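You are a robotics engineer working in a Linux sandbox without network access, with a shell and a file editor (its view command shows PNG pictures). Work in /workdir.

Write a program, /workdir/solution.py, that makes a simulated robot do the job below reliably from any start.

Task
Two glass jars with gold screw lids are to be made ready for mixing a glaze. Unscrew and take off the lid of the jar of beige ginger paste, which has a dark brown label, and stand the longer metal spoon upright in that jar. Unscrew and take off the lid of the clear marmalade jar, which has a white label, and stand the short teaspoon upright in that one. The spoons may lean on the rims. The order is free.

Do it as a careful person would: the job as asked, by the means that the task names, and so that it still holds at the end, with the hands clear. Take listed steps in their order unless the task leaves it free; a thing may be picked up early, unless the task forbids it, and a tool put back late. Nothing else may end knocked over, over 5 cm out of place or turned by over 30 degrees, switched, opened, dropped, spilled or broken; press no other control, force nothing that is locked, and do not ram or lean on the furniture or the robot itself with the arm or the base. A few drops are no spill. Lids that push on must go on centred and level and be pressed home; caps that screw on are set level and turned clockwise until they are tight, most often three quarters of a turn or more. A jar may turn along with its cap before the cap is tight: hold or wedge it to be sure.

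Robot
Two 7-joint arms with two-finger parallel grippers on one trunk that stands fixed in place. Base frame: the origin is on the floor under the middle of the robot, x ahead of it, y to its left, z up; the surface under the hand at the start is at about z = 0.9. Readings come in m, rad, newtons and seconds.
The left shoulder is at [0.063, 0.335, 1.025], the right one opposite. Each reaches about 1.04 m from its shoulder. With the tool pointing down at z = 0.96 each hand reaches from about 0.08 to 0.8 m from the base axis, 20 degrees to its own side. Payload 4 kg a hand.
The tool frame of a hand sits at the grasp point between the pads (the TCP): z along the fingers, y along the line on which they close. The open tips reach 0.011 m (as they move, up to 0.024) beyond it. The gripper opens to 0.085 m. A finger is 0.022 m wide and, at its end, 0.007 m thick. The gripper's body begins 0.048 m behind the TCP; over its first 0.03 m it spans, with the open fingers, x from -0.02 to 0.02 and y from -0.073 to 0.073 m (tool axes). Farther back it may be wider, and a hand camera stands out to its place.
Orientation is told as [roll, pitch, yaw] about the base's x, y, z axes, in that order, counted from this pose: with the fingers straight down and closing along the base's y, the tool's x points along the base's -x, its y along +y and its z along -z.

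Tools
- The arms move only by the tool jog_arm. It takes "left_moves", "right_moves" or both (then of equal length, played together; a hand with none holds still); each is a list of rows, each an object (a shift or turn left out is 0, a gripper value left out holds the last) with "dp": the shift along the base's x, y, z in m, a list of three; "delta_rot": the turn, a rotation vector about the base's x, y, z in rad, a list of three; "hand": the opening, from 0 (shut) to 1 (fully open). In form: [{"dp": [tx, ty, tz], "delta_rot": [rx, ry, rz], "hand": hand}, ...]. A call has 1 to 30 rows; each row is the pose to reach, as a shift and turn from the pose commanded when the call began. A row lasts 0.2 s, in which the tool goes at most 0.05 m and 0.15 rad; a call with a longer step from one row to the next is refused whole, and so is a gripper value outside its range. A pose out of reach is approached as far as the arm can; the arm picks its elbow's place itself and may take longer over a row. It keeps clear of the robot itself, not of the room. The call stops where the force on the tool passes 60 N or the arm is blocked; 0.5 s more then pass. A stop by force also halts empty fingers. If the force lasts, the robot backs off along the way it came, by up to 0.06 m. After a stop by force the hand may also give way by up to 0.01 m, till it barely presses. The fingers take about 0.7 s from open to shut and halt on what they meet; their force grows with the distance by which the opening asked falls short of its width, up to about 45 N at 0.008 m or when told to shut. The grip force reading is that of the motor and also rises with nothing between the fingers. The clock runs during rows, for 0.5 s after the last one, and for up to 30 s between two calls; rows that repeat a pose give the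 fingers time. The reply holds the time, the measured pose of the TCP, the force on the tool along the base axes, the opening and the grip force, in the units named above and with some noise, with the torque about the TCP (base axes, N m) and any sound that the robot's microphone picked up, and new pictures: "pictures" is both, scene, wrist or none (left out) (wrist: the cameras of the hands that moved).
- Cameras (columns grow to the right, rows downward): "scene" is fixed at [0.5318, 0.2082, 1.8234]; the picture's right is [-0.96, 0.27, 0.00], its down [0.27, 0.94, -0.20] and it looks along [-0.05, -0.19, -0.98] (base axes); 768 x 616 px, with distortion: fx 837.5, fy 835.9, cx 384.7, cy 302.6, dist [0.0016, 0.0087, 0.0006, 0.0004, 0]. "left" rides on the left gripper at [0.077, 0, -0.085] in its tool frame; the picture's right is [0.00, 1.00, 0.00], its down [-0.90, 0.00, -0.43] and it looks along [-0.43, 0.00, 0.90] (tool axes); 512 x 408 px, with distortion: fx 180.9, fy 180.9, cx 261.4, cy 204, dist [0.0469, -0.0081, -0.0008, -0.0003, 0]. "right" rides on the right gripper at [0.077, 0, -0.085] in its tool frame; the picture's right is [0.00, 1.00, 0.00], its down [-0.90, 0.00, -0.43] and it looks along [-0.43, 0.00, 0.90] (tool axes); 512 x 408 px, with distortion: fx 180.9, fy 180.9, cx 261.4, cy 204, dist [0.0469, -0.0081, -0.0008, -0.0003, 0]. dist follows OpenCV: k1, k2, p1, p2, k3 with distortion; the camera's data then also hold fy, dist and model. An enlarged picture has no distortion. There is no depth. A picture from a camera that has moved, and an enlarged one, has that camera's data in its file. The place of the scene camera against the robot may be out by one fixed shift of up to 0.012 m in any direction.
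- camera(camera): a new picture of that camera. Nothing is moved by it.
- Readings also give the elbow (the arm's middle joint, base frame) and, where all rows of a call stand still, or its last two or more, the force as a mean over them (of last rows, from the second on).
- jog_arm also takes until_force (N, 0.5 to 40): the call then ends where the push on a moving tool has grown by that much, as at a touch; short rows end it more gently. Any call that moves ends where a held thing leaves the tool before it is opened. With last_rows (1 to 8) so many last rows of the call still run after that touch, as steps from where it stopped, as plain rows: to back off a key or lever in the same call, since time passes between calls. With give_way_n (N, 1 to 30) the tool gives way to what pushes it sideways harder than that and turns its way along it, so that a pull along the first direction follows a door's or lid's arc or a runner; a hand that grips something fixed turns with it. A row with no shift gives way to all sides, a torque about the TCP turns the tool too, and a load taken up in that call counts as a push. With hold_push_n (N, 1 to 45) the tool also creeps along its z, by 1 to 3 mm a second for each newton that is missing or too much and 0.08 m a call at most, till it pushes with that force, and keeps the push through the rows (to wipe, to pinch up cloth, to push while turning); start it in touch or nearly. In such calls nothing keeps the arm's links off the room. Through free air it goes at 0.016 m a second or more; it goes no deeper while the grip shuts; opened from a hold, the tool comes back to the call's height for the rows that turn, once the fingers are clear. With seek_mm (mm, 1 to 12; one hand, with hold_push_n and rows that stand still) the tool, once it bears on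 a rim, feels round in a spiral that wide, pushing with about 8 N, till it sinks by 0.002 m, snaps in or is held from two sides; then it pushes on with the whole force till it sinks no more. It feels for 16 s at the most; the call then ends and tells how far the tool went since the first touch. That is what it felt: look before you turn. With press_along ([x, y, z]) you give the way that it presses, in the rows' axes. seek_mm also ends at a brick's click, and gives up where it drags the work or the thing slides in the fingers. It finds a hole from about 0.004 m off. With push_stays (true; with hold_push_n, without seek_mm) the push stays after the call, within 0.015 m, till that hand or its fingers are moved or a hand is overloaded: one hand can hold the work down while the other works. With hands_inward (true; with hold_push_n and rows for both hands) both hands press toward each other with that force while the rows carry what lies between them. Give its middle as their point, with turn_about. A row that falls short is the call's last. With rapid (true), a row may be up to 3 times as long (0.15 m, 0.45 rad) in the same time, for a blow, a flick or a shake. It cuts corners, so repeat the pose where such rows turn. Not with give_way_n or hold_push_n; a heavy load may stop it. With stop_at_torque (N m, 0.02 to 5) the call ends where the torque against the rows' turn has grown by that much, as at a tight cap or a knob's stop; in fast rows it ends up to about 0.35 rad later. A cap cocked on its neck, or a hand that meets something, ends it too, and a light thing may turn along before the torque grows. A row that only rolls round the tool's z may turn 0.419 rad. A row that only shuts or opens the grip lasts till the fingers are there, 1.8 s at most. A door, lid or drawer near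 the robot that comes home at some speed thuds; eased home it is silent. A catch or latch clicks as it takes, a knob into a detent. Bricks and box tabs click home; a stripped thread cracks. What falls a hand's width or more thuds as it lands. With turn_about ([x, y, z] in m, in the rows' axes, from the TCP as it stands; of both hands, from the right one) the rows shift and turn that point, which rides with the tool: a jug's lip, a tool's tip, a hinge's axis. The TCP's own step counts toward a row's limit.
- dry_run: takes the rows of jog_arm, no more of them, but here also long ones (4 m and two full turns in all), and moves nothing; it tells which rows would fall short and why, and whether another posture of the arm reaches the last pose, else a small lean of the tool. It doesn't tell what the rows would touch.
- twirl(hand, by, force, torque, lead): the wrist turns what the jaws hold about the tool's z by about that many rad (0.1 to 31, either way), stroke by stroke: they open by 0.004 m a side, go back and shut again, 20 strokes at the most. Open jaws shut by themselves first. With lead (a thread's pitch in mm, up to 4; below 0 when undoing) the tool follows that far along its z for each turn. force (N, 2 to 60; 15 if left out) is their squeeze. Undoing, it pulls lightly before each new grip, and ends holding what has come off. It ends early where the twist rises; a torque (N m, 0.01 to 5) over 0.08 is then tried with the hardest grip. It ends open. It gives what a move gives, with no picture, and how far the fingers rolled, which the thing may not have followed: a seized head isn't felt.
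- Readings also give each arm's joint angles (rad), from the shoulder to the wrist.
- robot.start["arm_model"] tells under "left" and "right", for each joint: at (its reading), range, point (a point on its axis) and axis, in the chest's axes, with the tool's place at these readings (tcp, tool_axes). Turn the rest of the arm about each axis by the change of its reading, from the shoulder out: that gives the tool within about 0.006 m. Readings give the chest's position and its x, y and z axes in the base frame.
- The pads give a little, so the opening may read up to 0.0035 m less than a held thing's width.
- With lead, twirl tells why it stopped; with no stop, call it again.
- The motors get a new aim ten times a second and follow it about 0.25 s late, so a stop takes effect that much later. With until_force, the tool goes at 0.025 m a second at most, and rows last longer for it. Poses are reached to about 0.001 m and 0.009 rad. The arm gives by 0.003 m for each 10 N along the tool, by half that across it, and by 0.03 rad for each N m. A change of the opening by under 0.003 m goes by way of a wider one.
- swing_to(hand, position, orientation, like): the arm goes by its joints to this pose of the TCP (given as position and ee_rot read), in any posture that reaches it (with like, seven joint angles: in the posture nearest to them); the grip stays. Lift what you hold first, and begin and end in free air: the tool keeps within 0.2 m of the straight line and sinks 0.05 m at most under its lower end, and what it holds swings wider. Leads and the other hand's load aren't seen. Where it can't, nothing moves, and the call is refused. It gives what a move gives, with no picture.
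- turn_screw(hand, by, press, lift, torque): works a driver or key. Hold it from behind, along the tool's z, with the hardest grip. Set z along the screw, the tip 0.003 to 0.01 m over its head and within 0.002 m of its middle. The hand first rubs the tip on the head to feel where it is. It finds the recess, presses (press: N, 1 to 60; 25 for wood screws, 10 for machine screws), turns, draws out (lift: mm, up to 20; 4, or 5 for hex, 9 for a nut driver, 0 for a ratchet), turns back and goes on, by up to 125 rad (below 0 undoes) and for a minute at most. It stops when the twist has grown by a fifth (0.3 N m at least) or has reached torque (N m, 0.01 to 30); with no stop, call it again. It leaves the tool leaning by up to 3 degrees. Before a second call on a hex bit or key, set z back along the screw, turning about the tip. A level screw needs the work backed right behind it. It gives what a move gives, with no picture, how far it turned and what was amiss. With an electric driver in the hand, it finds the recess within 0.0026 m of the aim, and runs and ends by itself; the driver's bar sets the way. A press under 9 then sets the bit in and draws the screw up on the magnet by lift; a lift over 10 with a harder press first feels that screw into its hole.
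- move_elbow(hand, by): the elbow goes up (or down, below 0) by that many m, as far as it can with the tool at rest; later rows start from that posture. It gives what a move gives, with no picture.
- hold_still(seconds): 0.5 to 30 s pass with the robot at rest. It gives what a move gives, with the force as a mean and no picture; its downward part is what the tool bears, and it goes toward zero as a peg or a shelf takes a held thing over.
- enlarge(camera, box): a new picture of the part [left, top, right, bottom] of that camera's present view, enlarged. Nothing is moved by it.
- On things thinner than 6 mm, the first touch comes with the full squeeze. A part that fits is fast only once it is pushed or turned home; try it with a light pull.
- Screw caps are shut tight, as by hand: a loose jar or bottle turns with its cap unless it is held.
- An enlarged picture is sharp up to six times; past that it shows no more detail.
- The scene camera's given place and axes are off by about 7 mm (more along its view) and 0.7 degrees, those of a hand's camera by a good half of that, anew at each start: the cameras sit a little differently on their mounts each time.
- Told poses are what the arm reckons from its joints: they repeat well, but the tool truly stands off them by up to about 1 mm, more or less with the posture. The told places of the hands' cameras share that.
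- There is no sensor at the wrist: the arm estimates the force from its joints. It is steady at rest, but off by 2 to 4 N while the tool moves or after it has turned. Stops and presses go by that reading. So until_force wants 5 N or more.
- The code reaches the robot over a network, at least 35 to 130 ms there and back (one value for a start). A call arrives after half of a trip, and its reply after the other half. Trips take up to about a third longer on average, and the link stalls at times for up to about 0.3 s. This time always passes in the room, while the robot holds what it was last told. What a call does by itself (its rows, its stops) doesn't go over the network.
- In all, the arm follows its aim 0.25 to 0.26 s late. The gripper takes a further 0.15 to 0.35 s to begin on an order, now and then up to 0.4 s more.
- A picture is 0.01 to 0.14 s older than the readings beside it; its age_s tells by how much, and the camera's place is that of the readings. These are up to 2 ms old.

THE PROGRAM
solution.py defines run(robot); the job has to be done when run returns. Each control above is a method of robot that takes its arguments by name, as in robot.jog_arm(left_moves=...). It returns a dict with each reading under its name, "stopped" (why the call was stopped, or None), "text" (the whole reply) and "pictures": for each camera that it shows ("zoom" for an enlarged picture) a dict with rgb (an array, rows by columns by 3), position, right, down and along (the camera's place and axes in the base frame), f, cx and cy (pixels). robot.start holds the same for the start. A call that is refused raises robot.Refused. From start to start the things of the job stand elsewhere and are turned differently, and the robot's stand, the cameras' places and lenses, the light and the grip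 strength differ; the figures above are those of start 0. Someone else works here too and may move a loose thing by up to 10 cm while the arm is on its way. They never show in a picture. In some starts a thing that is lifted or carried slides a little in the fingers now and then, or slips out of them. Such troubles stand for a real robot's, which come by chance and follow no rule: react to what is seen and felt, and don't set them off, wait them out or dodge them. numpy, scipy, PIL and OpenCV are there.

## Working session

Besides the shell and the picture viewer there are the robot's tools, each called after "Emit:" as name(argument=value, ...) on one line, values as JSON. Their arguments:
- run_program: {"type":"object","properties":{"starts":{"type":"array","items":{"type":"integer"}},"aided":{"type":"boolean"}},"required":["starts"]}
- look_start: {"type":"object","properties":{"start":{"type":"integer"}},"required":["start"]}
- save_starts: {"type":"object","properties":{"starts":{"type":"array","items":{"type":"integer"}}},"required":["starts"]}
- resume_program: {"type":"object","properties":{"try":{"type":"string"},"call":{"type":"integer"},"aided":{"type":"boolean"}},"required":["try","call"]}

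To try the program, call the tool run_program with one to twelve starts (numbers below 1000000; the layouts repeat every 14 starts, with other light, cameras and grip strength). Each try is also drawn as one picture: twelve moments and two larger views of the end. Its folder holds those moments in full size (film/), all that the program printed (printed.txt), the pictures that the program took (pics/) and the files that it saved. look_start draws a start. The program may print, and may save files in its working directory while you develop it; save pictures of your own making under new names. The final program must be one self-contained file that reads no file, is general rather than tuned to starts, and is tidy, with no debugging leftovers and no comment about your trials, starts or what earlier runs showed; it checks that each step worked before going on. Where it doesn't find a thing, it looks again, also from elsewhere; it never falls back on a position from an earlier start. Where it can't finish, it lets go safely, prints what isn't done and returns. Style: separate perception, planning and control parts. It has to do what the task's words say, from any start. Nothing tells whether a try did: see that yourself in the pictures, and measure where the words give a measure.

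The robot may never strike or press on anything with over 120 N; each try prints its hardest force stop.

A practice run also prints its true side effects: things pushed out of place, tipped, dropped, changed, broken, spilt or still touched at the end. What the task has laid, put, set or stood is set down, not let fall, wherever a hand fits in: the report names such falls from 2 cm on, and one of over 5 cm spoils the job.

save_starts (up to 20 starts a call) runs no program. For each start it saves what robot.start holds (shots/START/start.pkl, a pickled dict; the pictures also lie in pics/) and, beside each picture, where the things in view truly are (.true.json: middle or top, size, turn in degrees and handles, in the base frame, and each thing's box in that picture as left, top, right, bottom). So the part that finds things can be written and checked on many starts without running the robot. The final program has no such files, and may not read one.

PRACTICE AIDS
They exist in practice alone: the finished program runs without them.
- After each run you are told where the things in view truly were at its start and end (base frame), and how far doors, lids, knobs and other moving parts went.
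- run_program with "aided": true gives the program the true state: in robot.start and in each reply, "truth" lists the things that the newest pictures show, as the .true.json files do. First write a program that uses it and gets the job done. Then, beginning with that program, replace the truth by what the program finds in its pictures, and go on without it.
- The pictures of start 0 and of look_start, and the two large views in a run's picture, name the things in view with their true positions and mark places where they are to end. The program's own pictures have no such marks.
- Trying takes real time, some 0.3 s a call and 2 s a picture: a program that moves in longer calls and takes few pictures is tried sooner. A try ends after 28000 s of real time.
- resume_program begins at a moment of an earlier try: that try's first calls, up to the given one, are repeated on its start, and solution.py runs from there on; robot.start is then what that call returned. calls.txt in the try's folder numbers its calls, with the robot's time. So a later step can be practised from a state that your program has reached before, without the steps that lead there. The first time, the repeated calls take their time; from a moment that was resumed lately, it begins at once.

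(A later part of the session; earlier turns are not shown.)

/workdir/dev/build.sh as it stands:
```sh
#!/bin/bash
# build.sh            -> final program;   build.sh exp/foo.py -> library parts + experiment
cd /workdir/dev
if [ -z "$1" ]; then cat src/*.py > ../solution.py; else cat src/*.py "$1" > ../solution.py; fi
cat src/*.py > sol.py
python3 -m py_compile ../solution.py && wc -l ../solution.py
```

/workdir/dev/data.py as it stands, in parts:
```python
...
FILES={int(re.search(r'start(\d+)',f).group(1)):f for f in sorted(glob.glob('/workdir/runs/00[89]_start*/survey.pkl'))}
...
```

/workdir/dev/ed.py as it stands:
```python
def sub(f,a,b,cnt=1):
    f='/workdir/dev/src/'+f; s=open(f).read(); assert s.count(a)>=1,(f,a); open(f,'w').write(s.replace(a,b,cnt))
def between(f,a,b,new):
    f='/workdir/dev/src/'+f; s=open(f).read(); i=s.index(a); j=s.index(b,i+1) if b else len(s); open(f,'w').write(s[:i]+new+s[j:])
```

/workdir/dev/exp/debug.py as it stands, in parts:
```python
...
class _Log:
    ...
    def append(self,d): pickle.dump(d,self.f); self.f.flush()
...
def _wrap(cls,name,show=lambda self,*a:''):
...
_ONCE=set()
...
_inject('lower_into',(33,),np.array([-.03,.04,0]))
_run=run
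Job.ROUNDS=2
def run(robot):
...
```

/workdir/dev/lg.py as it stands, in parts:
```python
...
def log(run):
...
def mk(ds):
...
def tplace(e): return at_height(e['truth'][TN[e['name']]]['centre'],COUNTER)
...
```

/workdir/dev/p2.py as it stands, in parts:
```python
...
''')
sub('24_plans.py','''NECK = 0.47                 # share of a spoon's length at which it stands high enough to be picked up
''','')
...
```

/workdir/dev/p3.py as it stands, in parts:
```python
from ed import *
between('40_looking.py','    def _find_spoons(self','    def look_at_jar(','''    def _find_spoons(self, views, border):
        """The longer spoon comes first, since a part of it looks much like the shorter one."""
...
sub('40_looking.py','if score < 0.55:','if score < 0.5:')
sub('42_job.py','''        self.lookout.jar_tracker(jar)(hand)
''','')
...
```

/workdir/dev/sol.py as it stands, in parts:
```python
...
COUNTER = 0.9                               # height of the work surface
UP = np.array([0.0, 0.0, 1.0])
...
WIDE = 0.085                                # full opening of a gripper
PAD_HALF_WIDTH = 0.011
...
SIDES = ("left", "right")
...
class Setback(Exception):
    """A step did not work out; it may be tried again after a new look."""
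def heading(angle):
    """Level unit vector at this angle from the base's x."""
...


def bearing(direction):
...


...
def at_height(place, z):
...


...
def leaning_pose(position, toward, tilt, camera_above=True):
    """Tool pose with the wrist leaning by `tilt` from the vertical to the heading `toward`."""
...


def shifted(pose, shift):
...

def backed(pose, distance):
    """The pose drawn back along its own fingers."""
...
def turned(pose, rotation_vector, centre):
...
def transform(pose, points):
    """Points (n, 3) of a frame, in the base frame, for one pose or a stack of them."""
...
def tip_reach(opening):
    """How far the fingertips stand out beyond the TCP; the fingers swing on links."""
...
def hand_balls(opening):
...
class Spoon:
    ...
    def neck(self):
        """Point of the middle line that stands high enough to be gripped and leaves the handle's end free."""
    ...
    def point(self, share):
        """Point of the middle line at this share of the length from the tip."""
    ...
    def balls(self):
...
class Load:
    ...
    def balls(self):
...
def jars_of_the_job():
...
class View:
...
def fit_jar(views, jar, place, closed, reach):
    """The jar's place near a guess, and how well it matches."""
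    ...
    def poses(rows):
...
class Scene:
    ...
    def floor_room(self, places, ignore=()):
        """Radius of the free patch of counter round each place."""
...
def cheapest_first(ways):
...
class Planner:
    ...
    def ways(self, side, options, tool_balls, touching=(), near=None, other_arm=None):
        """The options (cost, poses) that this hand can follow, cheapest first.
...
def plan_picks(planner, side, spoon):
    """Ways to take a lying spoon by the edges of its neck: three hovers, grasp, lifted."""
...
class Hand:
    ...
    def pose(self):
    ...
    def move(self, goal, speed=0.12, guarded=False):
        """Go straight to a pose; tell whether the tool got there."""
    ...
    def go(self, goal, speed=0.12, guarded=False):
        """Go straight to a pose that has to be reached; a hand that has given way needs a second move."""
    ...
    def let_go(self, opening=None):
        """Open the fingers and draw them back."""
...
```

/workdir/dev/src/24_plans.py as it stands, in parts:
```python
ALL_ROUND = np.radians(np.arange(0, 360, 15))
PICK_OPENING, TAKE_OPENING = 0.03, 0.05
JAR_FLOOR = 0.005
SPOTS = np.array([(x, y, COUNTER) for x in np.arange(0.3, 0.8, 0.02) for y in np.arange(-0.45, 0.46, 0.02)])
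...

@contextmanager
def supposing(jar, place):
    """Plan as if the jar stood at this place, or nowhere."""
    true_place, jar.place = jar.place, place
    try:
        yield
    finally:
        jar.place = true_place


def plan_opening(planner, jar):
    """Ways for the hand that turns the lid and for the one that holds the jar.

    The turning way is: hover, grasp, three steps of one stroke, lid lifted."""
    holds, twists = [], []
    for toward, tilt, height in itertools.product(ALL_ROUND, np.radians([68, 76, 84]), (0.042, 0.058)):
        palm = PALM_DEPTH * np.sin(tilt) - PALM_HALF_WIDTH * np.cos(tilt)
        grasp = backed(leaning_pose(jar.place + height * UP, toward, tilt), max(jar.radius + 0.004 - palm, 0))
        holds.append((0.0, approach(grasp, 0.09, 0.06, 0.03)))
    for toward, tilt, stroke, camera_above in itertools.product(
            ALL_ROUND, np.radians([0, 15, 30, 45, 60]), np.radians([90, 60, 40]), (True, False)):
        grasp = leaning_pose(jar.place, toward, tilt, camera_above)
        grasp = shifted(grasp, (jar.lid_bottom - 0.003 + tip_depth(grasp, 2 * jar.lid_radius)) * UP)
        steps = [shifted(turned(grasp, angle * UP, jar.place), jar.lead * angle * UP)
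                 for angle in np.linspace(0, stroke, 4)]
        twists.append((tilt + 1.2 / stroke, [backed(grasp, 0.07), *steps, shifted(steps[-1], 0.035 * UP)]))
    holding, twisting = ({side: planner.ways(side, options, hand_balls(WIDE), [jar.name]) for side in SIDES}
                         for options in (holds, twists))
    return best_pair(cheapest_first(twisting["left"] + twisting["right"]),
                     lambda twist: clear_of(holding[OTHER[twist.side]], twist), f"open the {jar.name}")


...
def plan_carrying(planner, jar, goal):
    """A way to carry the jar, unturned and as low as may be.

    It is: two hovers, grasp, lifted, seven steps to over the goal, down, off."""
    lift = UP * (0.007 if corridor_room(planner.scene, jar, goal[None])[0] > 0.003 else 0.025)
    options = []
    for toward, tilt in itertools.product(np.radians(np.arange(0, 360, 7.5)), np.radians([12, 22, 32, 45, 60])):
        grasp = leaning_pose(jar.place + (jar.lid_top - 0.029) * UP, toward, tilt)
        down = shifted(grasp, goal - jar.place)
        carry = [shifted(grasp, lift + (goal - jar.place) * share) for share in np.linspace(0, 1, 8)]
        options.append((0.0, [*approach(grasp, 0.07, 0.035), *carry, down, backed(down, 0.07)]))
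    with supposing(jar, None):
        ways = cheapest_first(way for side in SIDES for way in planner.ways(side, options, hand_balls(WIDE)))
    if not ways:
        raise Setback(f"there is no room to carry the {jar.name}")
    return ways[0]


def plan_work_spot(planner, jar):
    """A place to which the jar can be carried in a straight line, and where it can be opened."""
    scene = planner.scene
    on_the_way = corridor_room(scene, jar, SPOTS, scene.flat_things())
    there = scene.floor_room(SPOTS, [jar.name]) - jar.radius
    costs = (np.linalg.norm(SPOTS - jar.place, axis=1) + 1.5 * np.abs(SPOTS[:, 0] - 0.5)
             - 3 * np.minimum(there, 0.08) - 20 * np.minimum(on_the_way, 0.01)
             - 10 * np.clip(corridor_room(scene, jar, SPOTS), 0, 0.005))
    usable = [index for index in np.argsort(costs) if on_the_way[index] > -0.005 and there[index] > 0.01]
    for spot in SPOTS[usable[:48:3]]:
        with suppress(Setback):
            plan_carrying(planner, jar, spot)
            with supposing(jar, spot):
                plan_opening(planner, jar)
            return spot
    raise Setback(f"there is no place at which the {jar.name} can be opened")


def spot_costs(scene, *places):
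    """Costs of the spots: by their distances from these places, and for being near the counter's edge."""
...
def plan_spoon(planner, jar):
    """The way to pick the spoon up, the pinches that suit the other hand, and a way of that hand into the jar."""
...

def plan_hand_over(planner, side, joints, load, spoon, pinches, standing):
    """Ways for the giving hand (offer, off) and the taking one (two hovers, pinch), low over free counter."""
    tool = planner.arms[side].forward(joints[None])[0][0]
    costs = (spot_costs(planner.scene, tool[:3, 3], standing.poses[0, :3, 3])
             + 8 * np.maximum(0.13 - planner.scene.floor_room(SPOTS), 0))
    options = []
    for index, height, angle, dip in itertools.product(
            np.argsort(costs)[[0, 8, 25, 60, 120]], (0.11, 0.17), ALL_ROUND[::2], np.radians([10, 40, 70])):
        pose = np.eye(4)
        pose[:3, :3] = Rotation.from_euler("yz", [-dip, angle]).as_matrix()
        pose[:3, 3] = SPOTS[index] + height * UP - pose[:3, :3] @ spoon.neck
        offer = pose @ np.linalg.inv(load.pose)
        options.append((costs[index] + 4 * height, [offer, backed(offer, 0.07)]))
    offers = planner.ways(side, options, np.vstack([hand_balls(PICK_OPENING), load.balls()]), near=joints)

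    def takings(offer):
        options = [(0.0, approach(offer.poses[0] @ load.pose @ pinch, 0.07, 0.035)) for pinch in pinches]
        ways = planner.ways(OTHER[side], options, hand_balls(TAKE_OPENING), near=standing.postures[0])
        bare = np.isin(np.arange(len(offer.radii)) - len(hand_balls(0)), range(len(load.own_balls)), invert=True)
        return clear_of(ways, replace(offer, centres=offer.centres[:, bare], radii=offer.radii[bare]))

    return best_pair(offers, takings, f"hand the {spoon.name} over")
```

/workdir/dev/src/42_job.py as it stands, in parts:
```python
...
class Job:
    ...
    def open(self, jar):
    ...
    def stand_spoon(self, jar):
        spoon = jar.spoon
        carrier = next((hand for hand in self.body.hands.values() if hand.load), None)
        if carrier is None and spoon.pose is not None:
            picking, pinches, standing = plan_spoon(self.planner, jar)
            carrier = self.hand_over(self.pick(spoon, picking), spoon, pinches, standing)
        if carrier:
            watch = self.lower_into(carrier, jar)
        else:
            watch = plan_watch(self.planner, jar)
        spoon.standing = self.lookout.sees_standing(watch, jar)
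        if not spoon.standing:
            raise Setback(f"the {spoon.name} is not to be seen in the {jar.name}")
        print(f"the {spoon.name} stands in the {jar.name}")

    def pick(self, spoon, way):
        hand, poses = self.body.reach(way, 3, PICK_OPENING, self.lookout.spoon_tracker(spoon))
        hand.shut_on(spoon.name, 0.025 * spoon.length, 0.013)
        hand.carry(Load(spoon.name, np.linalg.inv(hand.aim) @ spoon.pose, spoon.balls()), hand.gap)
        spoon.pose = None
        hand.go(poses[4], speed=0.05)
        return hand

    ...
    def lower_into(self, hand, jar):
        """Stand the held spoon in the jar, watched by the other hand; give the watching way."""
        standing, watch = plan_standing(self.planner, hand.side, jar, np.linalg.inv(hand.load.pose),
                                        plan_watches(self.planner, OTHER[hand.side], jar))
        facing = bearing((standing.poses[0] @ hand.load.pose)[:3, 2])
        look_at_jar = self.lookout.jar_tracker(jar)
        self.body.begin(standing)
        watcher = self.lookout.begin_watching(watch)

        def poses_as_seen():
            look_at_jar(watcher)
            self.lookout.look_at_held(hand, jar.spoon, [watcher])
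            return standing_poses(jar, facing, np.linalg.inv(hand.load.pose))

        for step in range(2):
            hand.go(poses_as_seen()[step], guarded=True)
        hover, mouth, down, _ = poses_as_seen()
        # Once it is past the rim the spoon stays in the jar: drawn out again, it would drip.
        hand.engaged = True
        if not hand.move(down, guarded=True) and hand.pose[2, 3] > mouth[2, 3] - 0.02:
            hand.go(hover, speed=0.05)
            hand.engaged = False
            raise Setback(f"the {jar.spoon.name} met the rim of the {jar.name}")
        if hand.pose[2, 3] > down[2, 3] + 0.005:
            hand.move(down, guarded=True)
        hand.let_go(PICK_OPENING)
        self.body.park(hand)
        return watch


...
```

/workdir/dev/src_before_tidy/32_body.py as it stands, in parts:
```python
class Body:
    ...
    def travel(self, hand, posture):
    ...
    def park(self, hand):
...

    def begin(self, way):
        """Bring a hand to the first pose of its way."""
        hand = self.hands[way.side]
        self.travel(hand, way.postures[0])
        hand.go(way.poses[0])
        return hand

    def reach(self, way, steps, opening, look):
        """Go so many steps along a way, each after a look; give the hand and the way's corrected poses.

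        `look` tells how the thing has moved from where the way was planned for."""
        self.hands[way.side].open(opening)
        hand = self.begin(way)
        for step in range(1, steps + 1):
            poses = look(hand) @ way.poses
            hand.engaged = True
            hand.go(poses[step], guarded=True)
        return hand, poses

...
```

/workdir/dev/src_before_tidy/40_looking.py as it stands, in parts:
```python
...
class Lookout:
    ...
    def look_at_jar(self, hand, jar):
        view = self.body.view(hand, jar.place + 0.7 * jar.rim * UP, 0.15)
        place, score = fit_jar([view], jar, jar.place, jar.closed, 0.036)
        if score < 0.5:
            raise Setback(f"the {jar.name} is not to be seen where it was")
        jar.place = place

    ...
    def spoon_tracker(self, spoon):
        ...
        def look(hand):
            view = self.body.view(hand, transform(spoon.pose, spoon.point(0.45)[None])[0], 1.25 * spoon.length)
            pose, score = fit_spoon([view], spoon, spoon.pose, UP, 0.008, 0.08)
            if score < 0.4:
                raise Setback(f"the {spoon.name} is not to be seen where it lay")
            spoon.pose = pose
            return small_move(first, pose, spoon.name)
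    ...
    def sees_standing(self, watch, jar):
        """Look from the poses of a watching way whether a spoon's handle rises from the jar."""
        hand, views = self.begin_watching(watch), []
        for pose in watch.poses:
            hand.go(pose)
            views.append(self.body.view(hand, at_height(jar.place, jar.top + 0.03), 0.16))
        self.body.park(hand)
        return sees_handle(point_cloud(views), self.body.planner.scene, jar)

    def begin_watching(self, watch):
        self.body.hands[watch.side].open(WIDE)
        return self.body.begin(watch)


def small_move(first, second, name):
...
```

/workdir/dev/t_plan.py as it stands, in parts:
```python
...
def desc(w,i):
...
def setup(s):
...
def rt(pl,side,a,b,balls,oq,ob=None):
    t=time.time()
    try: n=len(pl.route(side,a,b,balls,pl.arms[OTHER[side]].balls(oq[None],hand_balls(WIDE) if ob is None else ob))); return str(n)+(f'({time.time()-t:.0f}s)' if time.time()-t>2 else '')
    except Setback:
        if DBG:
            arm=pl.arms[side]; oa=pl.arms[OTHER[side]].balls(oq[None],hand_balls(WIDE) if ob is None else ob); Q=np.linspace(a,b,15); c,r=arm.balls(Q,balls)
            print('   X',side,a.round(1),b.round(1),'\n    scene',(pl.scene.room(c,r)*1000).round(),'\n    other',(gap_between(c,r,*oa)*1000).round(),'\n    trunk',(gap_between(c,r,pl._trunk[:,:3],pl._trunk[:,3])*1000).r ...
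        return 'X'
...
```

```bash
cd /workdir/dev && cat > t_moved.py <<'EOF'
from t_plan import *
rng=np.random.default_rng(1)
N=int(os.environ.get('N',24)); tot=bad=0
for s in [int(a) for a in sys.argv[1:]] or sorted(FILES):
    D,pl,J=setup(s); fails=[]
    for jar in J:
        sp=jar.spoon; P0=sp.pose; n=0
        while n<N:
            mid=transform(P0,sp.point(.5)[None])[0]
            sp.pose=shifted(turned(P0,rng.uniform(-.5,.5)*UP,mid),rng.uniform(.05,.1)*heading(rng.uniform(0,6.283)))
            b=sp.balls(); c=transform(sp.pose,b[:,:3])
            if (pl.scene.floor_room(c,[sp.name])-b[:,3]).min()<0.005: continue
            n+=1; tot+=1
            if not any(plan_picks(pl,side,sp) for side in SIDES):
                bad+=1; m=transform(sp.pose,sp.neck[None])[0]
                fails.append(f"{sp.name[:4]} ({m[0]:.2f},{m[1]:.2f}) yaw {np.degrees(bearing(sp.pose[:3,0])):.0f} room {pl.scene.floor_room(m[None],[sp.name])[0]*1000:.0f}")
        sp.pose=P0
    print(s,len(fails),fails,flush=True)
print(bad,'of',tot)
EOF
time python3 t_moved.py
```

```text
1 1 ['long (0.50,0.07) yaw 17 room 21']
5 0 []
6 0 []
7 0 []
8 1 ['long (0.64,0.19) yaw 84 room 25']
9 2 ['long (0.44,-0.03) yaw -19 room 31', 'long (0.41,-0.05) yaw 5 room 12']
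10 4 ['teas (0.58,-0.10) yaw -155 room 33', 'teas (0.67,-0.07) yaw -170 room 56', 'teas (0.62,-0.09) yaw 177 room 29', 'teas (0.67,-0.10) yaw -172 room 32']
11 1 ['long (0.50,0.24) yaw -82 room 24']
12 0 []
13 0 []
14 1 ['teas (0.38,0.02) yaw -165 room 20']
16 0 []
17 1 ['teas (0.59,-0.09) yaw 178 room 39']
18 5 ['teas (0.39,-0.12) yaw -152 room 20', 'teas (0.50,0.01) yaw -172 room 12', 'teas (0.38,-0.11) yaw -179 room 29', 'teas (0.41,-0.12) yaw -161 room 22', 'teas (0.42,-0.12) yaw -170 room 22']
16 of 672
real	0m59.557s
user	0m57.436s
sys	0m3.273s
```

```bash
cd /workdir/dev && python3 - <<'EOF'
from ed import sub, between
between('24_plans.py','@contextmanager','def plan_opening','''@contextmanager
def supposing(thing, field, value):
    """Plan as if a thing were elsewhere, or nowhere."""
    true_value = getattr(thing, field)
    setattr(thing, field, value)
    try:
        yield
    finally:
        setattr(thing, field, true_value)


''')
sub('24_plans.py','supposing(jar, None)','supposing(jar, "place", None)')
sub('24_plans.py','supposing(jar, spot)','supposing(jar, "place", spot)')
sub('24_plans.py','PICK_OPENING, TAKE_OPENING = 0.03, 0.05','DRAG_OPENING, PICK_OPENING, TAKE_OPENING = 0.001, 0.03, 0.05')
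sub('24_plans.py','def plan_hand_over(','''def plan_drags(planner, spoon, shift):
    """Ways to slide a lying spoon by a shift under the shut fingertips: hover, touch, four steps, off."""
    lowest_edge = np.array([-PAD_HALF_WIDTH, 0.0, tip_reach(DRAG_OPENING)])
    options = []
    for share, toward, tilt in itertools.product((0.18, 0.88), ALL_ROUND, np.radians([10, 25, 40])):
        touch = leaning_pose(at_height(transform(spoon.pose, spoon.point(share)[None])[0], COUNTER + 0.003),
                             toward, tilt)
        touch = shifted(touch, -touch[:3, :3] @ lowest_edge)
        steps = [shifted(touch, part * shift) for part in np.linspace(0, 1, 5)]
        options.append((share + tilt, [shifted(touch, 0.035 * UP), *steps, backed(steps[-1], 0.07)]))
    with supposing(spoon, "pose", None):
        return cheapest_first(way for side in SIDES
                              for way in planner.ways(side, options, hand_balls(DRAG_OPENING), ["counter"]))


def plan_dragging(planner, jar):
    """A way to slide the jar's spoon to where it can be picked up."""
    scene, spoon = planner.scene, jar.spoon
    balls = spoon.balls()
    shifts = (SPOTS - transform(spoon.pose, spoon.neck[None])) * (1, 1, 0)
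    passed = transform(spoon.pose, balls[:, :3]) + shifts[:, None, None] * np.linspace(0, 1, 12)[:, None, None]
    room = (scene.floor_room(passed, [spoon.name, "lid"]) - balls[:, 3]).min(-1)
    lengths = np.linalg.norm(shifts, axis=1)
    costs = (lengths + 1.5 * np.abs(SPOTS[:, 0] - 0.5) + 0.1 * spot_costs(scene)
             - 5 * np.minimum(scene.floor_room(SPOTS, [spoon.name]), 0.09))
    usable = (room.min(1) > np.minimum(room[:, 0], 0) - 0.004) & (lengths > 0.04) & (lengths < 0.22)
    for shift in shifts[[index for index in np.argsort(costs) if usable[index]][:48:4]]:
        for way in plan_drags(planner, spoon, shift)[:1]:
            with suppress(Setback), supposing(spoon, "pose", shifted(spoon.pose, shift)):
                plan_spoon(planner, jar)
                return way
    raise Setback(f"there is no room to get at the {spoon.name}")


def plan_hand_over(''')
sub('42_job.py','''            picking, pinches, standing = plan_spoon(self.planner, jar)
            carrier =''','''            try:
                picking, pinches, standing = plan_spoon(self.planner, jar)
            except Setback:
                self.drag(spoon, plan_dragging(self.planner, jar))
                picking, pinches, standing = plan_spoon(self.planner, jar)
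            carrier =''')
sub('42_job.py','''    def pick(self, spoon, way):''','''    def drag(self, spoon, way):
        """Slide a spoon into the open under a light push; the look before the pick tells whether it came along."""
        _, touch, *_, end, _ = way.poses
        hand = self.body.begin(way, DRAG_OPENING)
        hand.engaged = True
        hand.move(shifted(touch, -0.007 * UP), guarded=True)
        hand.go(shifted(hand.pose, -0.002 * UP))
        hand.go(shifted(hand.aim, (end - touch)[:3, 3]), speed=0.05)
        spoon.pose = shifted(spoon.pose, (end - touch)[:3, 3])
        hand.let_go()
        self.body.park(hand)

    def pick(self, spoon, way):''')
between('32_body.py','    def begin(self, way):','        self.travel(hand, way.postures[0])','''    def begin(self, way, opening=None):
        """Bring a hand to the first pose of its way; an empty one with this opening."""
        hand = self.hands[way.side]
        if opening:
            hand.open(opening)
''')
sub('32_body.py','''        self.hands[way.side].open(opening)
        hand = self.begin(way)
''','''        hand = self.begin(way, opening)
''')
sub('40_looking.py','self.begin_watching(watch), []','self.body.begin(watch, WIDE), []')
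sub('40_looking.py','''
    def begin_watching(self, watch):
        self.body.hands[watch.side].open(WIDE)
        return self.body.begin(watch)
''','')
sub('42_job.py','self.lookout.begin_watching(watch)','self.body.begin(watch, WIDE)')
sub('40_looking.py','if score < 0.4:','if score < 0.3:')

s=open('t_moved.py').read()
s=s.replace("""                bad+=1; m=""","""                t=time.time()
                try: w=plan_dragging(pl,jar); res=f"-> {desc(w,1)} shift {(w.poses[-2]-w.poses[1])[:2,3].round(2)} {time.time()-t:.0f}s"
                except Setback: res='NO DRAG'; bad+=1
                m=""").replace('''[0]*1000:.0f}")''','''[0]*1000:.0f} {res}")''').replace("print(s,len(fails),fails,flush=True)","[print(s,f,flush=True) for f in fails]")
s=s.replace("        sp=jar.spoon; P0","        jar.closed=False; sp=jar.spoon; P0")
open('t_moved.py','w').write(s)
EOF
./build.sh exp/debug.py && time python3 t_moved.py; cat lg.py
```

```text
1919 ../solution.py
1 long (0.50,0.07) yaw 17 room 21 -> r[dir -120 tilt 10 cam^ c0.9] shift [0.   0.08] 2s
8 long (0.64,0.19) yaw 84 room 25 -> l[dir 150 tilt 10 cam^ c1.0] shift [-0.14  0.  ] 3s
9 long (0.44,-0.03) yaw -19 room 31 -> l[dir 150 tilt 10 cam^ c1.2] shift [0.06 0.04] 2s
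9 long (0.41,-0.05) yaw 5 room 12 -> l[dir 120 tilt 10 cam^ c1.5] shift [0.09 0.06] 2s
10 teas (0.58,-0.10) yaw -155 room 33 -> l[dir 150 tilt 25 cam^ c1.6] shift [-0.08  0.09] 3s
10 teas (0.67,-0.07) yaw -170 room 56 -> l[dir 150 tilt 40 cam^ c1.7] shift [-0.17  0.06] 3s
10 teas (0.62,-0.09) yaw 177 room 29 -> l[dir 120 tilt 25 cam^ c1.7] shift [-0.12  0.08] 3s
10 teas (0.67,-0.10) yaw -172 room 32 -> l[dir 135 tilt 40 cam^ c1.8] shift [-0.17  0.09] 3s
11 long (0.50,0.24) yaw -82 room 24 -> l[dir -165 tilt 10 cam^ c1.3] shift [ 0.02 -0.09] 3s
14 teas (0.38,0.02) yaw -165 room 20 -> l[dir 75 tilt 10 cam^ c1.3] shift [0.12 0.03] 4s
17 teas (0.59,-0.09) yaw 178 room 39 -> l[dir 135 tilt 40 cam^ c1.9] shift [-0.09  0.06] 3s
18 teas (0.39,-0.12) yaw -152 room 20 -> l[dir 90 tilt 10 cam^ c1.3] shift [0.11 0.05] 4s
18 teas (0.50,0.01) yaw -172 room 12 -> r[dir -150 tilt 10 cam^ c1.0] shift [ 0.   -0.08] 4s
18 teas (0.38,-0.11) yaw -179 room 29 -> l[dir 75 tilt 10 cam^ c1.6] shift [0.12 0.04] 4s
18 teas (0.41,-0.12) yaw -161 room 22 -> l[dir 105 tilt 25 cam^ c1.3] shift [0.09 0.05] 4s
18 teas (0.42,-0.12) yaw -170 room 22 -> l[dir 90 tilt 25 cam^ c1.3] shift [0.08 0.05] 4s
0 of 672
from data import *
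import sol
from sol import *
def log(run):
    import os
    if os.path.exists(f'/workdir/runs/{run}/log.pkl'):
        yield from pickle.load(open(f'/workdir/runs/{run}/log.pkl','rb'))['log']; return
    f=open(f'/workdir/runs/{run}/log.pks','rb')
    while True:
        try: yield pickle.load(f)
        except EOFError: return
def mk(ds):
    out=[]
    for d in ds:
        v=View.__new__(View); v.__dict__.update(d); v.sight=v.sight.astype('f4'); v._edges={}; out.append(v)
    return out
TN={'marmalade jar':'orange marmalade jar','ginger paste jar':'ginger paste jar','teaspoon':'teaspoon','long spoon':'spoon'}
def tplace(e): return at_height(e['truth'][TN[e['name']]]['centre'],COUNTER)
def draw(im,v,pts,col=(255,0,0),k=1):
    px,d=v.project(pts.reshape(-1,3))
    for p in px:
        if abs(p)<5000: cv2.circle(im,(int(round(p.real*k)),int(round(p.imag*k))),1,col,-1)
real	1m51.460s
user	1m49.490s
sys	0m3.471s
```

```bash
cd /workdir/dev && cat > t_thr.py <<'EOF'
from lg import *
import os
rng=np.random.default_rng(0); good=[]; false=[]
for run in sorted(os.listdir('/workdir/runs')):
    if not run.startswith(('023','029')): continue
    for e in log(run):
        if e['kind']!='jar': continue
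        jar=[j for j in jars_of_the_job() if j.name==e['name']][0]; v=mk(e['views'])
        if np.linalg.norm(e['result']-tplace(e))>.012: continue
        good.append(e['score'])
        if rng.random()<.5: continue
        for k in range(3):
            g=tplace(e)+rng.uniform(.045,.08)*heading(rng.uniform(0,6.28))
            p,s=fit_jar(v,jar,g,e['closed'],.036)
            false.append((s,np.linalg.norm(p-g)))
good=np.array(good); false=np.array(false)
print(len(good),np.percentile(good,[0,1,5,25,50]))
near=false[false[:,1]<.02]
print(len(false),len(near),[(t,int((near[:,0]>t).sum())) for t in (.3,.35,.4,.45,.5)])
EOF
time python3 t_thr.py; du -sh ../runs; df -h /workdir | tail -1
```

```text
205 [0.572 0.58  0.675 0.76  0.864]
339 47 [(0.3, 18), (0.35, 6), (0.4, 1), (0.45, 0), (0.5, 0)]
6.6G	../runs
/dev/vda        252G  8.2G   73G  11% /
real	0m29.430s
user	0m27.369s
sys	0m2.346s
```

```bash
cd /workdir/dev && python3 - <<'EOF'
from ed import sub
sub('40_looking.py','if score < 0.5:','if score < 0.44:')
s=open('exp/debug.py').read()
s=s.replace("_run=run\n",'''_ps=plan_spoon
def plan_spoon(planner,jar):
    if _K in (36,37,38,40) and ('drag',jar.name) not in _ONCE:
        _ONCE.add(('drag',jar.name)); raise Setback('INJECT drag')
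    return _ps(planner,jar)
_wrap(Job,'drag',lambda self,sp,w:f"shift {(w.poses[-2]-w.poses[1])[:2,3].round(3)}")
_run=run
''')
open('exp/debug.py','w').write(s)
EOF
./build.sh exp/debug.py; rm -f ../runs/01[0-8]_*/log.pk?
```

```text
1925 ../solution.py
```

Emit:
run_program(starts=[31,32,36,37,38,40], aided=true)

```text
start 31: the program ran to its end; ended at 924 s after 525 calls; force stops 0; side effects: none; picture: runs/030_start31/film.png
truly, at the start (base frame, m): ginger paste jar middle [0.694, -0.103, 0.962], turned -70.0 degrees; spoon middle [0.712, 0.122, 0.909], turned 80.0 degrees; ginger jar top [0.694, -0.103, 0.905], turned -70.0 degrees; orange marmalade jar middle [0.329, -0.215, 0.951], turned 83.0 degrees; teaspoon middle [0.563, -0.004, 0.907], turned -16.0 degrees; jam jar top [0.329, -0.215, 0.904], turned 83.0 degrees; batter tub lid middle [0.473, -0.385, 1.105], turned -90.0 degrees; lid middle [0.329, -0.215, 0.999], turned 83.0 degrees; batter tub middle [0.473, -0.385, 1.003], turned -90.0 degrees; yellow citrus reamer middle [0.574, -0.187, 1.03], turned -90.0 degrees; juicer cup middle [0.566, -0.187, 0.961], turned -90.0 degrees; steel milk jug middle [0.669, -0.236, 0.947], turned -150.0 degrees; hand soap pump middle [0.725, -0.036, 1.091], slid to -0.0 (shut 0.0, open 0.012); gold jar lid middle [0.694, -0.103, 1.022], turned -70.0 degrees; spare tub lid middle [0.627, -0.559, 1.107], turned -90.0 degrees; spare tub middle [0.627, -0.562, 1.004], turned -90.0 degrees
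truly, at the end (base frame, m): ginger paste jar middle [0.681, -0.094, 0.962], turned -71.0 degrees; spoon middle [0.689, -0.111, 0.997], turned 109.0 degrees; ginger jar top [0.681, -0.094, 0.905], turned -71.0 degrees; orange marmalade jar middle [0.329, -0.215, 0.951], turned 83.0 degrees; teaspoon middle [0.324, -0.23, 0.973], turned 70.0 degrees; batter tub lid middle [0.473, -0.385, 1.105], turned -90.0 degrees; batter tub middle [0.473, -0.385, 1.003], turned -90.0 degrees; yellow citrus reamer middle [0.574, -0.187, 1.03], turned -90.0 degrees; spare tub lid middle [0.627, -0.559, 1.107], turned -90.0 degrees; juicer cup middle [0.566, -0.187, 0.961], turned -90.0 degrees; spare tub middle [0.627, -0.562, 1.004], turned -90.0 degrees; gold jar lid middle [0.481, 0.092, 0.906], turned 113.0 degrees; lid middle [0.438, -0.068, 0.907], turned -7.0 degrees
truly, parts that move: hand soap pump slides from 0 (shut) to 12 (open) mm: -0 at the start, -0 to -0 on the way, -0 at the end; front lid clip turns from 0 (shut) to 110 (open) degrees: 0 at the start, 0 to 0 on the way, 0 at the end; right wall cupboard door turns from 0 (shut) to 108 (open) degrees: 0 at the start, 0 to 0 on the way, 0 at the end; left lid clip turns from 0 (shut) to 110 (open) degrees: 0 at the start, 0 to 0 on the way, 0 at the end; back lid clip turns from 0 (shut) to 110 (open) degrees: 0 at the start, 0 to 0 on the way, 0 at the end; right lid clip turns from 0 (shut) to 110 (open) degrees: 0 at the start, 0 to 0 on the way, 0 at the end
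the marmalade jar is open
setback: the teaspoon has been moved
the teaspoon stands in the marmalade jar
the ginger paste jar is open
setback: the long spoon slipped out of the left hand
the long spoon stands in the ginger paste jar
both jars are ready

start 32: the program ran to its end; ended at 838 s after 475 calls; force stops 0; side effects: none; picture: runs/030_start32/film.png
truly, at the start (base frame, m): ginger paste jar middle [0.644, -0.153, 0.962], turned -70.0 degrees; spoon middle [0.486, 0.121, 0.909], turned 98.0 degrees; orange marmalade jar middle [0.393, -0.177, 0.951], turned -85.0 degrees; teaspoon middle [0.443, -0.071, 0.907], turned 23.0 degrees; jam jar top [0.393, -0.177, 0.904], turned -85.0 degrees; batter tub lid middle [0.423, -0.435, 1.105], turned -90.0 degrees; lid middle [0.393, -0.177, 0.999], turned -85.0 degrees; yellow citrus reamer middle [0.524, -0.237, 1.03], turned -90.0 degrees; batter tub middle [0.423, -0.435, 1.003], turned -90.0 degrees; hand soap pump middle [0.675, -0.086, 1.091], slid to -0.0 (shut 0.0, open 0.012); juicer cup middle [0.516, -0.237, 0.961], turned -90.0 degrees; gold jar lid middle [0.644, -0.153, 1.022], turned -70.0 degrees; hand soap bottle middle [0.683, -0.09, 0.986], turned -65.0 degrees; steel milk jug middle [0.619, -0.286, 0.947], turned -150.0 degrees; left lid clip middle [0.791, -0.069, 1.1], turned to 0.0 degrees (shut 0.0, open 110.0); front lid clip middle [0.738, -0.166, 1.1], turned to 0.0 degrees (shut 0.0, open 110.0)
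truly, at the end (base frame, m): ginger paste jar middle [0.629, -0.147, 0.962], turned -71.0 degrees; spoon middle [0.638, -0.164, 0.998], turned 105.0 degrees; ginger jar top [0.629, -0.147, 0.905], turned -71.0 degrees; orange marmalade jar middle [0.378, -0.168, 0.951], turned -85.0 degrees; teaspoon middle [0.381, -0.185, 0.973], turned 133.0 degrees; jam jar top [0.378, -0.168, 0.904], turned -85.0 degrees; batter tub lid middle [0.423, -0.435, 1.105], turned -90.0 degrees; batter tub middle [0.423, -0.435, 1.003], turned -90.0 degrees; yellow citrus reamer middle [0.524, -0.237, 1.03], turned -90.0 degrees; juicer cup middle [0.516, -0.237, 0.961], turned -90.0 degrees; spare tub lid middle [0.577, -0.609, 1.107], turned -90.0 degrees; gold jar lid middle [0.381, 0.148, 0.906], turned 156.0 degrees; steel milk jug middle [0.619, -0.286, 0.947], turned -150.0 degrees; spare tub middle [0.577, -0.612, 1.004], turned -90.0 degrees; hand soap pump middle [0.675, -0.086, 1.091], slid to -0.0 (shut 0.0, open 0.012); plastic measuring beaker middle [0.791, -0.352, 1.164], turned 81.0 degrees
truly, parts that move: hand soap pump slides from 0 (shut) to 12 (open) mm: -0 at the start, -0 to -0 on the way, -0 at the end; left lid clip turns from 0 (shut) to 110 (open) degrees: 0 at the start, 0 to 0 on the way, 0 at the end; front lid clip turns from 0 (shut) to 110 (open) degrees: 0 at the start, 0 to 0 on the way, 0 at the end; right wall cupboard door turns from 0 (shut) to 108 (open) degrees: 0 at the start, 0 to 0 on the way, 0 at the end; right lid clip turns from 0 (shut) to 110 (open) degrees: 0 at the start, 0 to 0 on the way, 0 at the end
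the marmalade jar is open
setback: the marmalade jar is not to be seen where it was
the teaspoon stands in the marmalade jar
the ginger paste jar is open
the long spoon stands in the ginger paste jar
both jars are ready

start 36: the program ran to its end; ended at 570 s after 337 calls; force stops 0; side effects: none; picture: runs/030_start36/film.png
truly, at the start (base frame, m): ginger paste jar middle [0.661, -0.023, 0.962], turned -16.0 degrees; spoon middle [0.56, 0.195, 0.909], turned -86.0 degrees; orange marmalade jar middle [0.381, -0.188, 0.951], turned 106.0 degrees; teaspoon middle [0.681, 0.144, 0.907], turned -75.0 degrees; jam jar top [0.381, -0.188, 0.904], turned 106.0 degrees; lid middle [0.381, -0.188, 0.999], turned 106.0 degrees; batter tub lid middle [0.523, -0.385, 1.105], turned -90.0 degrees; yellow citrus reamer middle [0.624, -0.187, 1.03], turned -90.0 degrees; batter tub middle [0.523, -0.385, 1.003], turned -90.0 degrees; juicer cup middle [0.616, -0.187, 0.961], turned -90.0 degrees; gold jar lid middle [0.661, -0.023, 1.022], turned -16.0 degrees; steel milk jug middle [0.719, -0.236, 0.947], turned -150.0 degrees; hand soap pump middle [0.775, -0.036, 1.091], slid to -0.0 (shut 0.0, open 0.012); hand soap bottle middle [0.783, -0.04, 0.986], turned -65.0 degrees
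truly, at the end (base frame, m): ginger paste jar middle [0.661, -0.022, 0.962], turned -14.0 degrees; spoon middle [0.655, -0.041, 0.998], turned 56.0 degrees; ginger jar top [0.661, -0.022, 0.905], turned -14.0 degrees; orange marmalade jar middle [0.381, -0.188, 0.951], turned 106.0 degrees; teaspoon middle [0.384, -0.205, 0.973], turned 143.0 degrees; batter tub lid middle [0.523, -0.385, 1.105], turned -90.0 degrees; batter tub middle [0.523, -0.385, 1.003], turned -90.0 degrees; yellow citrus reamer middle [0.624, -0.187, 1.03], turned -90.0 degrees; spare tub lid middle [0.677, -0.559, 1.107], turned -90.0 degrees; juicer cup middle [0.616, -0.187, 0.961], turned -90.0 degrees; lid middle [0.478, -0.091, 0.907], turned 16.0 degrees
truly, parts that move: hand soap pump slides from 0 (shut) to 12 (open) mm: -0 at the start, -0 to -0 on the way, -0 at the end; front lid clip turns from 0 (shut) to 110 (open) degrees: 0 at the start, 0 to 0 on the way, 0 at the end; left lid clip turns from 0 (shut) to 110 (open) degrees: 0 at the start, 0 to 0 on the way, 0 at the end; right lid clip turns from 0 (shut) to 110 (open) degrees: 0 at the start, 0 to 0 on the way, 0 at the end
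the marmalade jar is open
the teaspoon stands in the marmalade jar
the ginger paste jar is open
the long spoon stands in the ginger paste jar
both jars are ready

start 37: the program ran to its end; ended at 891 s after 546 calls; force stops 0; side effects: none; picture: runs/030_start37/film.png
truly, at the start (base frame, m): ginger paste jar middle [0.624, -0.104, 0.962], turned 114.0 degrees; spoon middle [0.412, 0.002, 0.909], turned -179.0 degrees; ginger jar top [0.624, -0.104, 0.905], turned 114.0 degrees; orange marmalade jar middle [0.419, -0.099, 0.951], turned 69.0 degrees; teaspoon middle [0.329, 0.137, 0.907], turned -64.0 degrees; lid middle [0.419, -0.099, 0.999], turned 69.0 degrees; yellow citrus reamer middle [0.574, -0.237, 1.03], turned -90.0 degrees; batter tub lid middle [0.473, -0.435, 1.105], turned -90.0 degrees; gold jar lid middle [0.624, -0.104, 1.022], turned 114.0 degrees; juicer cup middle [0.566, -0.237, 0.961], turned -90.0 degrees; batter tub middle [0.473, -0.435, 1.003], turned -90.0 degrees; hand soap pump middle [0.725, -0.086, 1.091], slid to -0.0 (shut 0.0, open 0.012); hand soap bottle middle [0.733, -0.09, 0.986], turned -65.0 degrees; steel milk jug middle [0.669, -0.286, 0.947], turned -150.0 degrees
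truly, at the end (base frame, m): ginger paste jar middle [0.623, -0.104, 0.962], turned 114.0 degrees; spoon middle [0.615, -0.115, 0.995], turned 52.0 degrees; ginger jar top [0.623, -0.104, 0.905], turned 114.0 degrees; orange marmalade jar middle [0.418, -0.098, 0.951], turned 68.0 degrees; teaspoon middle [0.422, -0.113, 0.973], turned 129.0 degrees; batter tub lid middle [0.473, -0.435, 1.105], turned -90.0 degrees; batter tub middle [0.473, -0.435, 1.003], turned -90.0 degrees; yellow citrus reamer middle [0.574, -0.237, 1.03], turned -90.0 degrees; juicer cup middle [0.566, -0.237, 0.961], turned -90.0 degrees; spare tub lid middle [0.627, -0.609, 1.107], turned -90.0 degrees; lid middle [0.502, 0.089, 0.907], turned 67.0 degrees
truly, parts that move: hand soap pump slides from 0 (shut) to 12 (open) mm: -0 at the start, -0 to -0 on the way, -0 at the end; left lid clip turns from 0 (shut) to 110 (open) degrees: 0 at the start, 0 to 0 on the way, 0 at the end; front lid clip turns from 0 (shut) to 110 (open) degrees: 0 at the start, 0 to 0 on the way, 0 at the end; right wall cupboard door turns from 0 (shut) to 108 (open) degrees: 0 at the start, 0 to 0 on the way, 0 at the end; right lid clip turns from 0 (shut) to 110 (open) degrees: 0 at the start, 0 to 0 on the way, 0 at the end
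the marmalade jar is open
setback: the teaspoon slipped out of the left hand
the teaspoon stands in the marmalade jar
the ginger paste jar is open
setback: the right hand did not get hold of the long spoon (gap 0.0000)
the long spoon stands in the ginger paste jar
both jars are ready

start 38: the program ran to its end; ended at 1165 s after 687 calls; force stops 0; side effects: none; picture: runs/030_start38/film.png
truly, at the start (base frame, m): ginger paste jar middle [0.809, 0.107, 0.962], turned -152.0 degrees; spoon middle [0.665, 0.225, 0.909], turned 78.0 degrees; ginger jar top [0.809, 0.107, 0.905], turned -152.0 degrees; orange marmalade jar middle [0.421, -0.122, 0.951], turned -1.0 degrees; teaspoon middle [0.583, -0.048, 0.907], turned 4.0 degrees; jam jar top [0.421, -0.122, 0.904], turned -1.0 degrees; lid middle [0.421, -0.122, 0.999], turned -1.0 degrees; batter tub lid middle [0.523, -0.385, 1.105], turned -90.0 degrees; yellow citrus reamer middle [0.624, -0.187, 1.03], turned -90.0 degrees; batter tub middle [0.523, -0.385, 1.003], turned -90.0 degrees; juicer cup middle [0.616, -0.186, 0.961], turned -90.0 degrees; steel milk jug middle [0.719, -0.236, 0.947], turned -150.0 degrees; hand soap pump middle [0.775, -0.036, 1.091], slid to -0.0 (shut 0.0, open 0.012); front lid clip middle [0.838, -0.116, 1.1], turned to 0.0 degrees (shut 0.0, open 110.0); hand soap bottle middle [0.783, -0.04, 0.986], turned -65.0 degrees; spare tub lid middle [0.677, -0.559, 1.107], turned -90.0 degrees
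truly, at the end (base frame, m): ginger paste jar middle [0.795, 0.11, 0.962], turned -151.0 degrees; spoon middle [0.806, 0.097, 0.996], turned 140.0 degrees; orange marmalade jar middle [0.419, -0.123, 0.951], turned -1.0 degrees; teaspoon middle [0.423, -0.108, 0.973], turned -77.0 degrees; jam jar top [0.419, -0.123, 0.904], turned -1.0 degrees; batter tub lid middle [0.523, -0.385, 1.105], turned -90.0 degrees; batter tub middle [0.523, -0.385, 1.003], turned -90.0 degrees; gold jar lid middle [0.533, 0.316, 0.906], turned 18.0 degrees; yellow citrus reamer middle [0.624, -0.187, 1.03], turned -90.0 degrees; spare tub lid middle [0.677, -0.559, 1.107], turned -90.0 degrees; juicer cup middle [0.616, -0.186, 0.961], turned -90.0 degrees
truly, parts that move: hand soap pump slides from 0 (shut) to 12 (open) mm: -0 at the start, -0 to -0 on the way, -0 at the end; front lid clip turns from 0 (shut) to 110 (open) degrees: 0 at the start, 0 to 0 on the way, 0 at the end; left lid clip turns from 0 (shut) to 110 (open) degrees: 0 at the start, 0 to 0 on the way, 0 at the end; back lid clip turns from 0 (shut) to 110 (open) degrees: 0 at the start, 0 to 0 on the way, 0 at the end
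the marmalade jar is open
setback: the teaspoon is not to be seen where it lay
the teaspoon stands in the marmalade jar
the ginger paste jar is open
setback: the long spoon slipped out of the left hand
setback: the long spoon slipped out of the right hand
the long spoon stands in the ginger paste jar
both jars are ready

start 40: the program ran to its end; ended at 742 s after 421 calls; force stops 0; side effects: none; picture: runs/030_start40/film.png
truly, at the start (base frame, m): ginger paste jar middle [0.653, 0.048, 0.962], turned 39.0 degrees; spoon middle [0.431, 0.231, 0.909], turned 156.0 degrees; ginger jar top [0.653, 0.048, 0.905], turned 39.0 degrees; orange marmalade jar middle [0.535, -0.02, 0.951], turned -61.0 degrees; teaspoon middle [0.321, -0.031, 0.907], turned 97.0 degrees; jam jar top [0.535, -0.02, 0.904], turned -61.0 degrees; lid middle [0.535, -0.02, 0.999], turned -61.0 degrees; gold jar lid middle [0.653, 0.048, 1.022], turned 39.0 degrees; yellow citrus reamer middle [0.574, -0.237, 1.03], turned -90.0 degrees; juicer cup middle [0.566, -0.237, 0.961], turned -90.0 degrees; hand soap pump middle [0.725, -0.086, 1.091], slid to -0.0 (shut 0.0, open 0.012); batter tub lid middle [0.473, -0.435, 1.105], turned -90.0 degrees; batter tub middle [0.473, -0.435, 1.003], turned -90.0 degrees; hand soap bottle middle [0.733, -0.09, 0.986], turned -65.0 degrees; front lid clip middle [0.788, -0.166, 1.1], turned to 0.0 degrees (shut 0.0, open 110.0); steel milk jug middle [0.669, -0.286, 0.947], turned -150.0 degrees
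truly, at the end (base frame, m): ginger paste jar middle [0.653, 0.046, 0.962], turned 39.0 degrees; spoon middle [0.657, 0.029, 0.997], turned 109.0 degrees; ginger jar top [0.653, 0.046, 0.905], turned 39.0 degrees; orange marmalade jar middle [0.534, -0.018, 0.951], turned -61.0 degrees; teaspoon middle [0.54, -0.026, 0.969], turned 117.0 degrees; jam jar top [0.534, -0.018, 0.904], turned -61.0 degrees; batter tub lid middle [0.473, -0.435, 1.105], turned -90.0 degrees; batter tub middle [0.473, -0.435, 1.003], turned -90.0 degrees; yellow citrus reamer middle [0.574, -0.237, 1.03], turned -90.0 degrees; juicer cup middle [0.566, -0.237, 0.961], turned -90.0 degrees; spare tub lid middle [0.627, -0.609, 1.107], turned -90.0 degrees; lid middle [0.438, 0.09, 0.907], turned -60.0 degrees
truly, parts that move: hand soap pump slides from 0 (shut) to 12 (open) mm: -0 at the start, -0 to -0 on the way, -0 at the end; front lid clip turns from 0 (shut) to 110 (open) degrees: 0 at the start, 0 to 0 on the way, 0 at the end; left lid clip turns from 0 (shut) to 110 (open) degrees: 0 at the start, 0 to 0 on the way, 0 at the end; right wall cupboard door turns from 0 (shut) to 108 (open) degrees: 0 at the start, 0 to 0 on the way, 0 at the end; back lid clip turns from 0 (shut) to 110 (open) degrees: 0 at the start, 0 to 0 on the way, 0 at the end
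the marmalade jar is open
setback: the teaspoon is not to be seen where it lay
the teaspoon stands in the marmalade jar
the ginger paste jar is open
the long spoon stands in the ginger paste jar
both jars are ready
```

```bash
cd /workdir; cp solution.py dev/good_030_debug.py; for s in 36 37 38 40; do echo "== $s"; grep -A7 "> drag" runs/030_start$s/log.txt | grep -E "drag|lying|STOP|SETB" | cut -c1-125; done
```

```text
== 36
210s #132 > drag shift [-0.024  0.067]
247s #149 spoon teas^ lying 1  score 0.72 turn 2.1 err [ 2. -1. -0.] -> [-1.  1. -0.]
249s #151 spoon teas^ lying 1  score 0.70 turn 1.7 err [-1.  1. -0.] -> [ 1.  2. -0.]
251s #153 spoon teas^ lying 1  score 0.69 turn 0.4 err [ 1.  2. -0.] -> [-0.  2. -0.]
429s #262 > drag shift [-0.062 -0.001]
442s #266 STOP left jog_arm stopped in row 2 (left hand): the force on the tool changed by as much as was asked; the c
459s #274 spoon long^ lying 1  score 0.68 turn 1.2 err [ 1. -1. -0.] -> [-1.  1. -0.]
462s #276 spoon long^ lying 1  score 0.67 turn 0.3 err [-1.  1. -0.] -> [-2.  0. -0.]
464s #278 spoon long^ lying 1  score 0.66 turn 0.7 err [-2.  0. -0.] -> [-0.  1. -0.]
== 37
232s #142 > drag shift [0.167 0.076]
247s #147 STOP right jog_arm stopped in row 2 (right hand): the force on the tool changed by as much as was asked; the 
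269s #156 spoon teas^ lying 1  score 0.64 turn 3.4 err [ -1. -12.  -0.] -> [ 1.  0. -0.]
272s #158 spoon teas^ lying 1  score 0.60 turn 1.6 err [ 1.  0. -0.] -> [-1. -1. -0.]
274s #160 spoon teas^ lying 1  score 0.63 turn 1.3 err [-1. -1. -0.] -> [-0.  0. -0.]
599s #366 > drag shift [ 0.111 -0.032]
613s #370 STOP left jog_arm stopped in row 2 (left hand): the force on the tool changed by as much as was asked; the c
636s #380 spoon long^ lying 1  score 0.69 turn 0.3 err [ 3. -2. -0.] -> [ 3.  0. -0.]
639s #382 spoon long^ lying 1  score 0.59 turn 0.1 err [ 3.  0. -0.] -> [ 4.  1. -0.]
641s #384 spoon long^ lying 1  score 0.55 turn 0.4 err [ 4.  1. -0.] -> [ 3.  1. -0.]
== 38
242s #143 > drag shift [-0.066 -0.02 ]
274s #158 spoon teas^ lying 1  score 0.21 turn 9.7 err [ 90. -32.  -0.] -> [105. -12.  -0.]
274s #158 SETBACK the teaspoon is not to be seen where it lay
403s #247 > drag shift [-0.09   0.029]
440s #263 spoon teas^ lying 1  score 0.86 turn 3.0 err [ 2.  6. -0.] -> [ 0.  1. -0.]
443s #265 spoon teas^ lying 1  score 0.88 turn 0.2 err [ 0.  1. -0.] -> [ 0.  1. -0.]
445s #267 spoon teas^ lying 1  score 0.90 turn 0.0 err [ 0.  1. -0.] -> [ 0.  1. -0.]
709s #403 > drag shift [-0.163 -0.037]
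720s #408 STOP left jog_arm stopped in row 2 (left hand): the force on the tool changed by as much as was asked; the c
742s #416 spoon long^ lying 1  score 0.70 turn 2.4 err [ 2. -4. -0.] -> [ 2.  1. -0.]
744s #418 spoon long^ lying 1  score 0.71 turn 0.1 err [ 2.  1. -0.] -> [ 1.  1. -0.]
746s #420 spoon long^ lying 1  score 0.66 turn 0.1 err [ 1.  1. -0.] -> [ 1.  0. -0.]
== 40
262s #147 > drag shift [ 0.119 -0.083]
295s #160 spoon teas^ lying 1  score 0.08 turn 3.0 err [115.  24.  -0.] -> [106.   7.  -0.]
295s #160 SETBACK the teaspoon is not to be seen where it lay
615s #351 > drag shift [ 0.073 -0.001]
626s #355 STOP left jog_arm stopped in row 2 (left hand): the force on the tool changed by as much as was asked; the c
642s #363 spoon long^ lying 1  score 0.71 turn 0.4 err [-1. -3. -0.] -> [ 2. -0. -0.]
644s #365 spoon long^ lying 1  score 0.70 turn 0.3 err [ 2. -0. -0.] -> [ 3. -0. -0.]
646s #367 spoon long^ lying 1  score 0.67 turn 0.0 err [ 3. -0. -0.] -> [ 3. -0. -0.]
```

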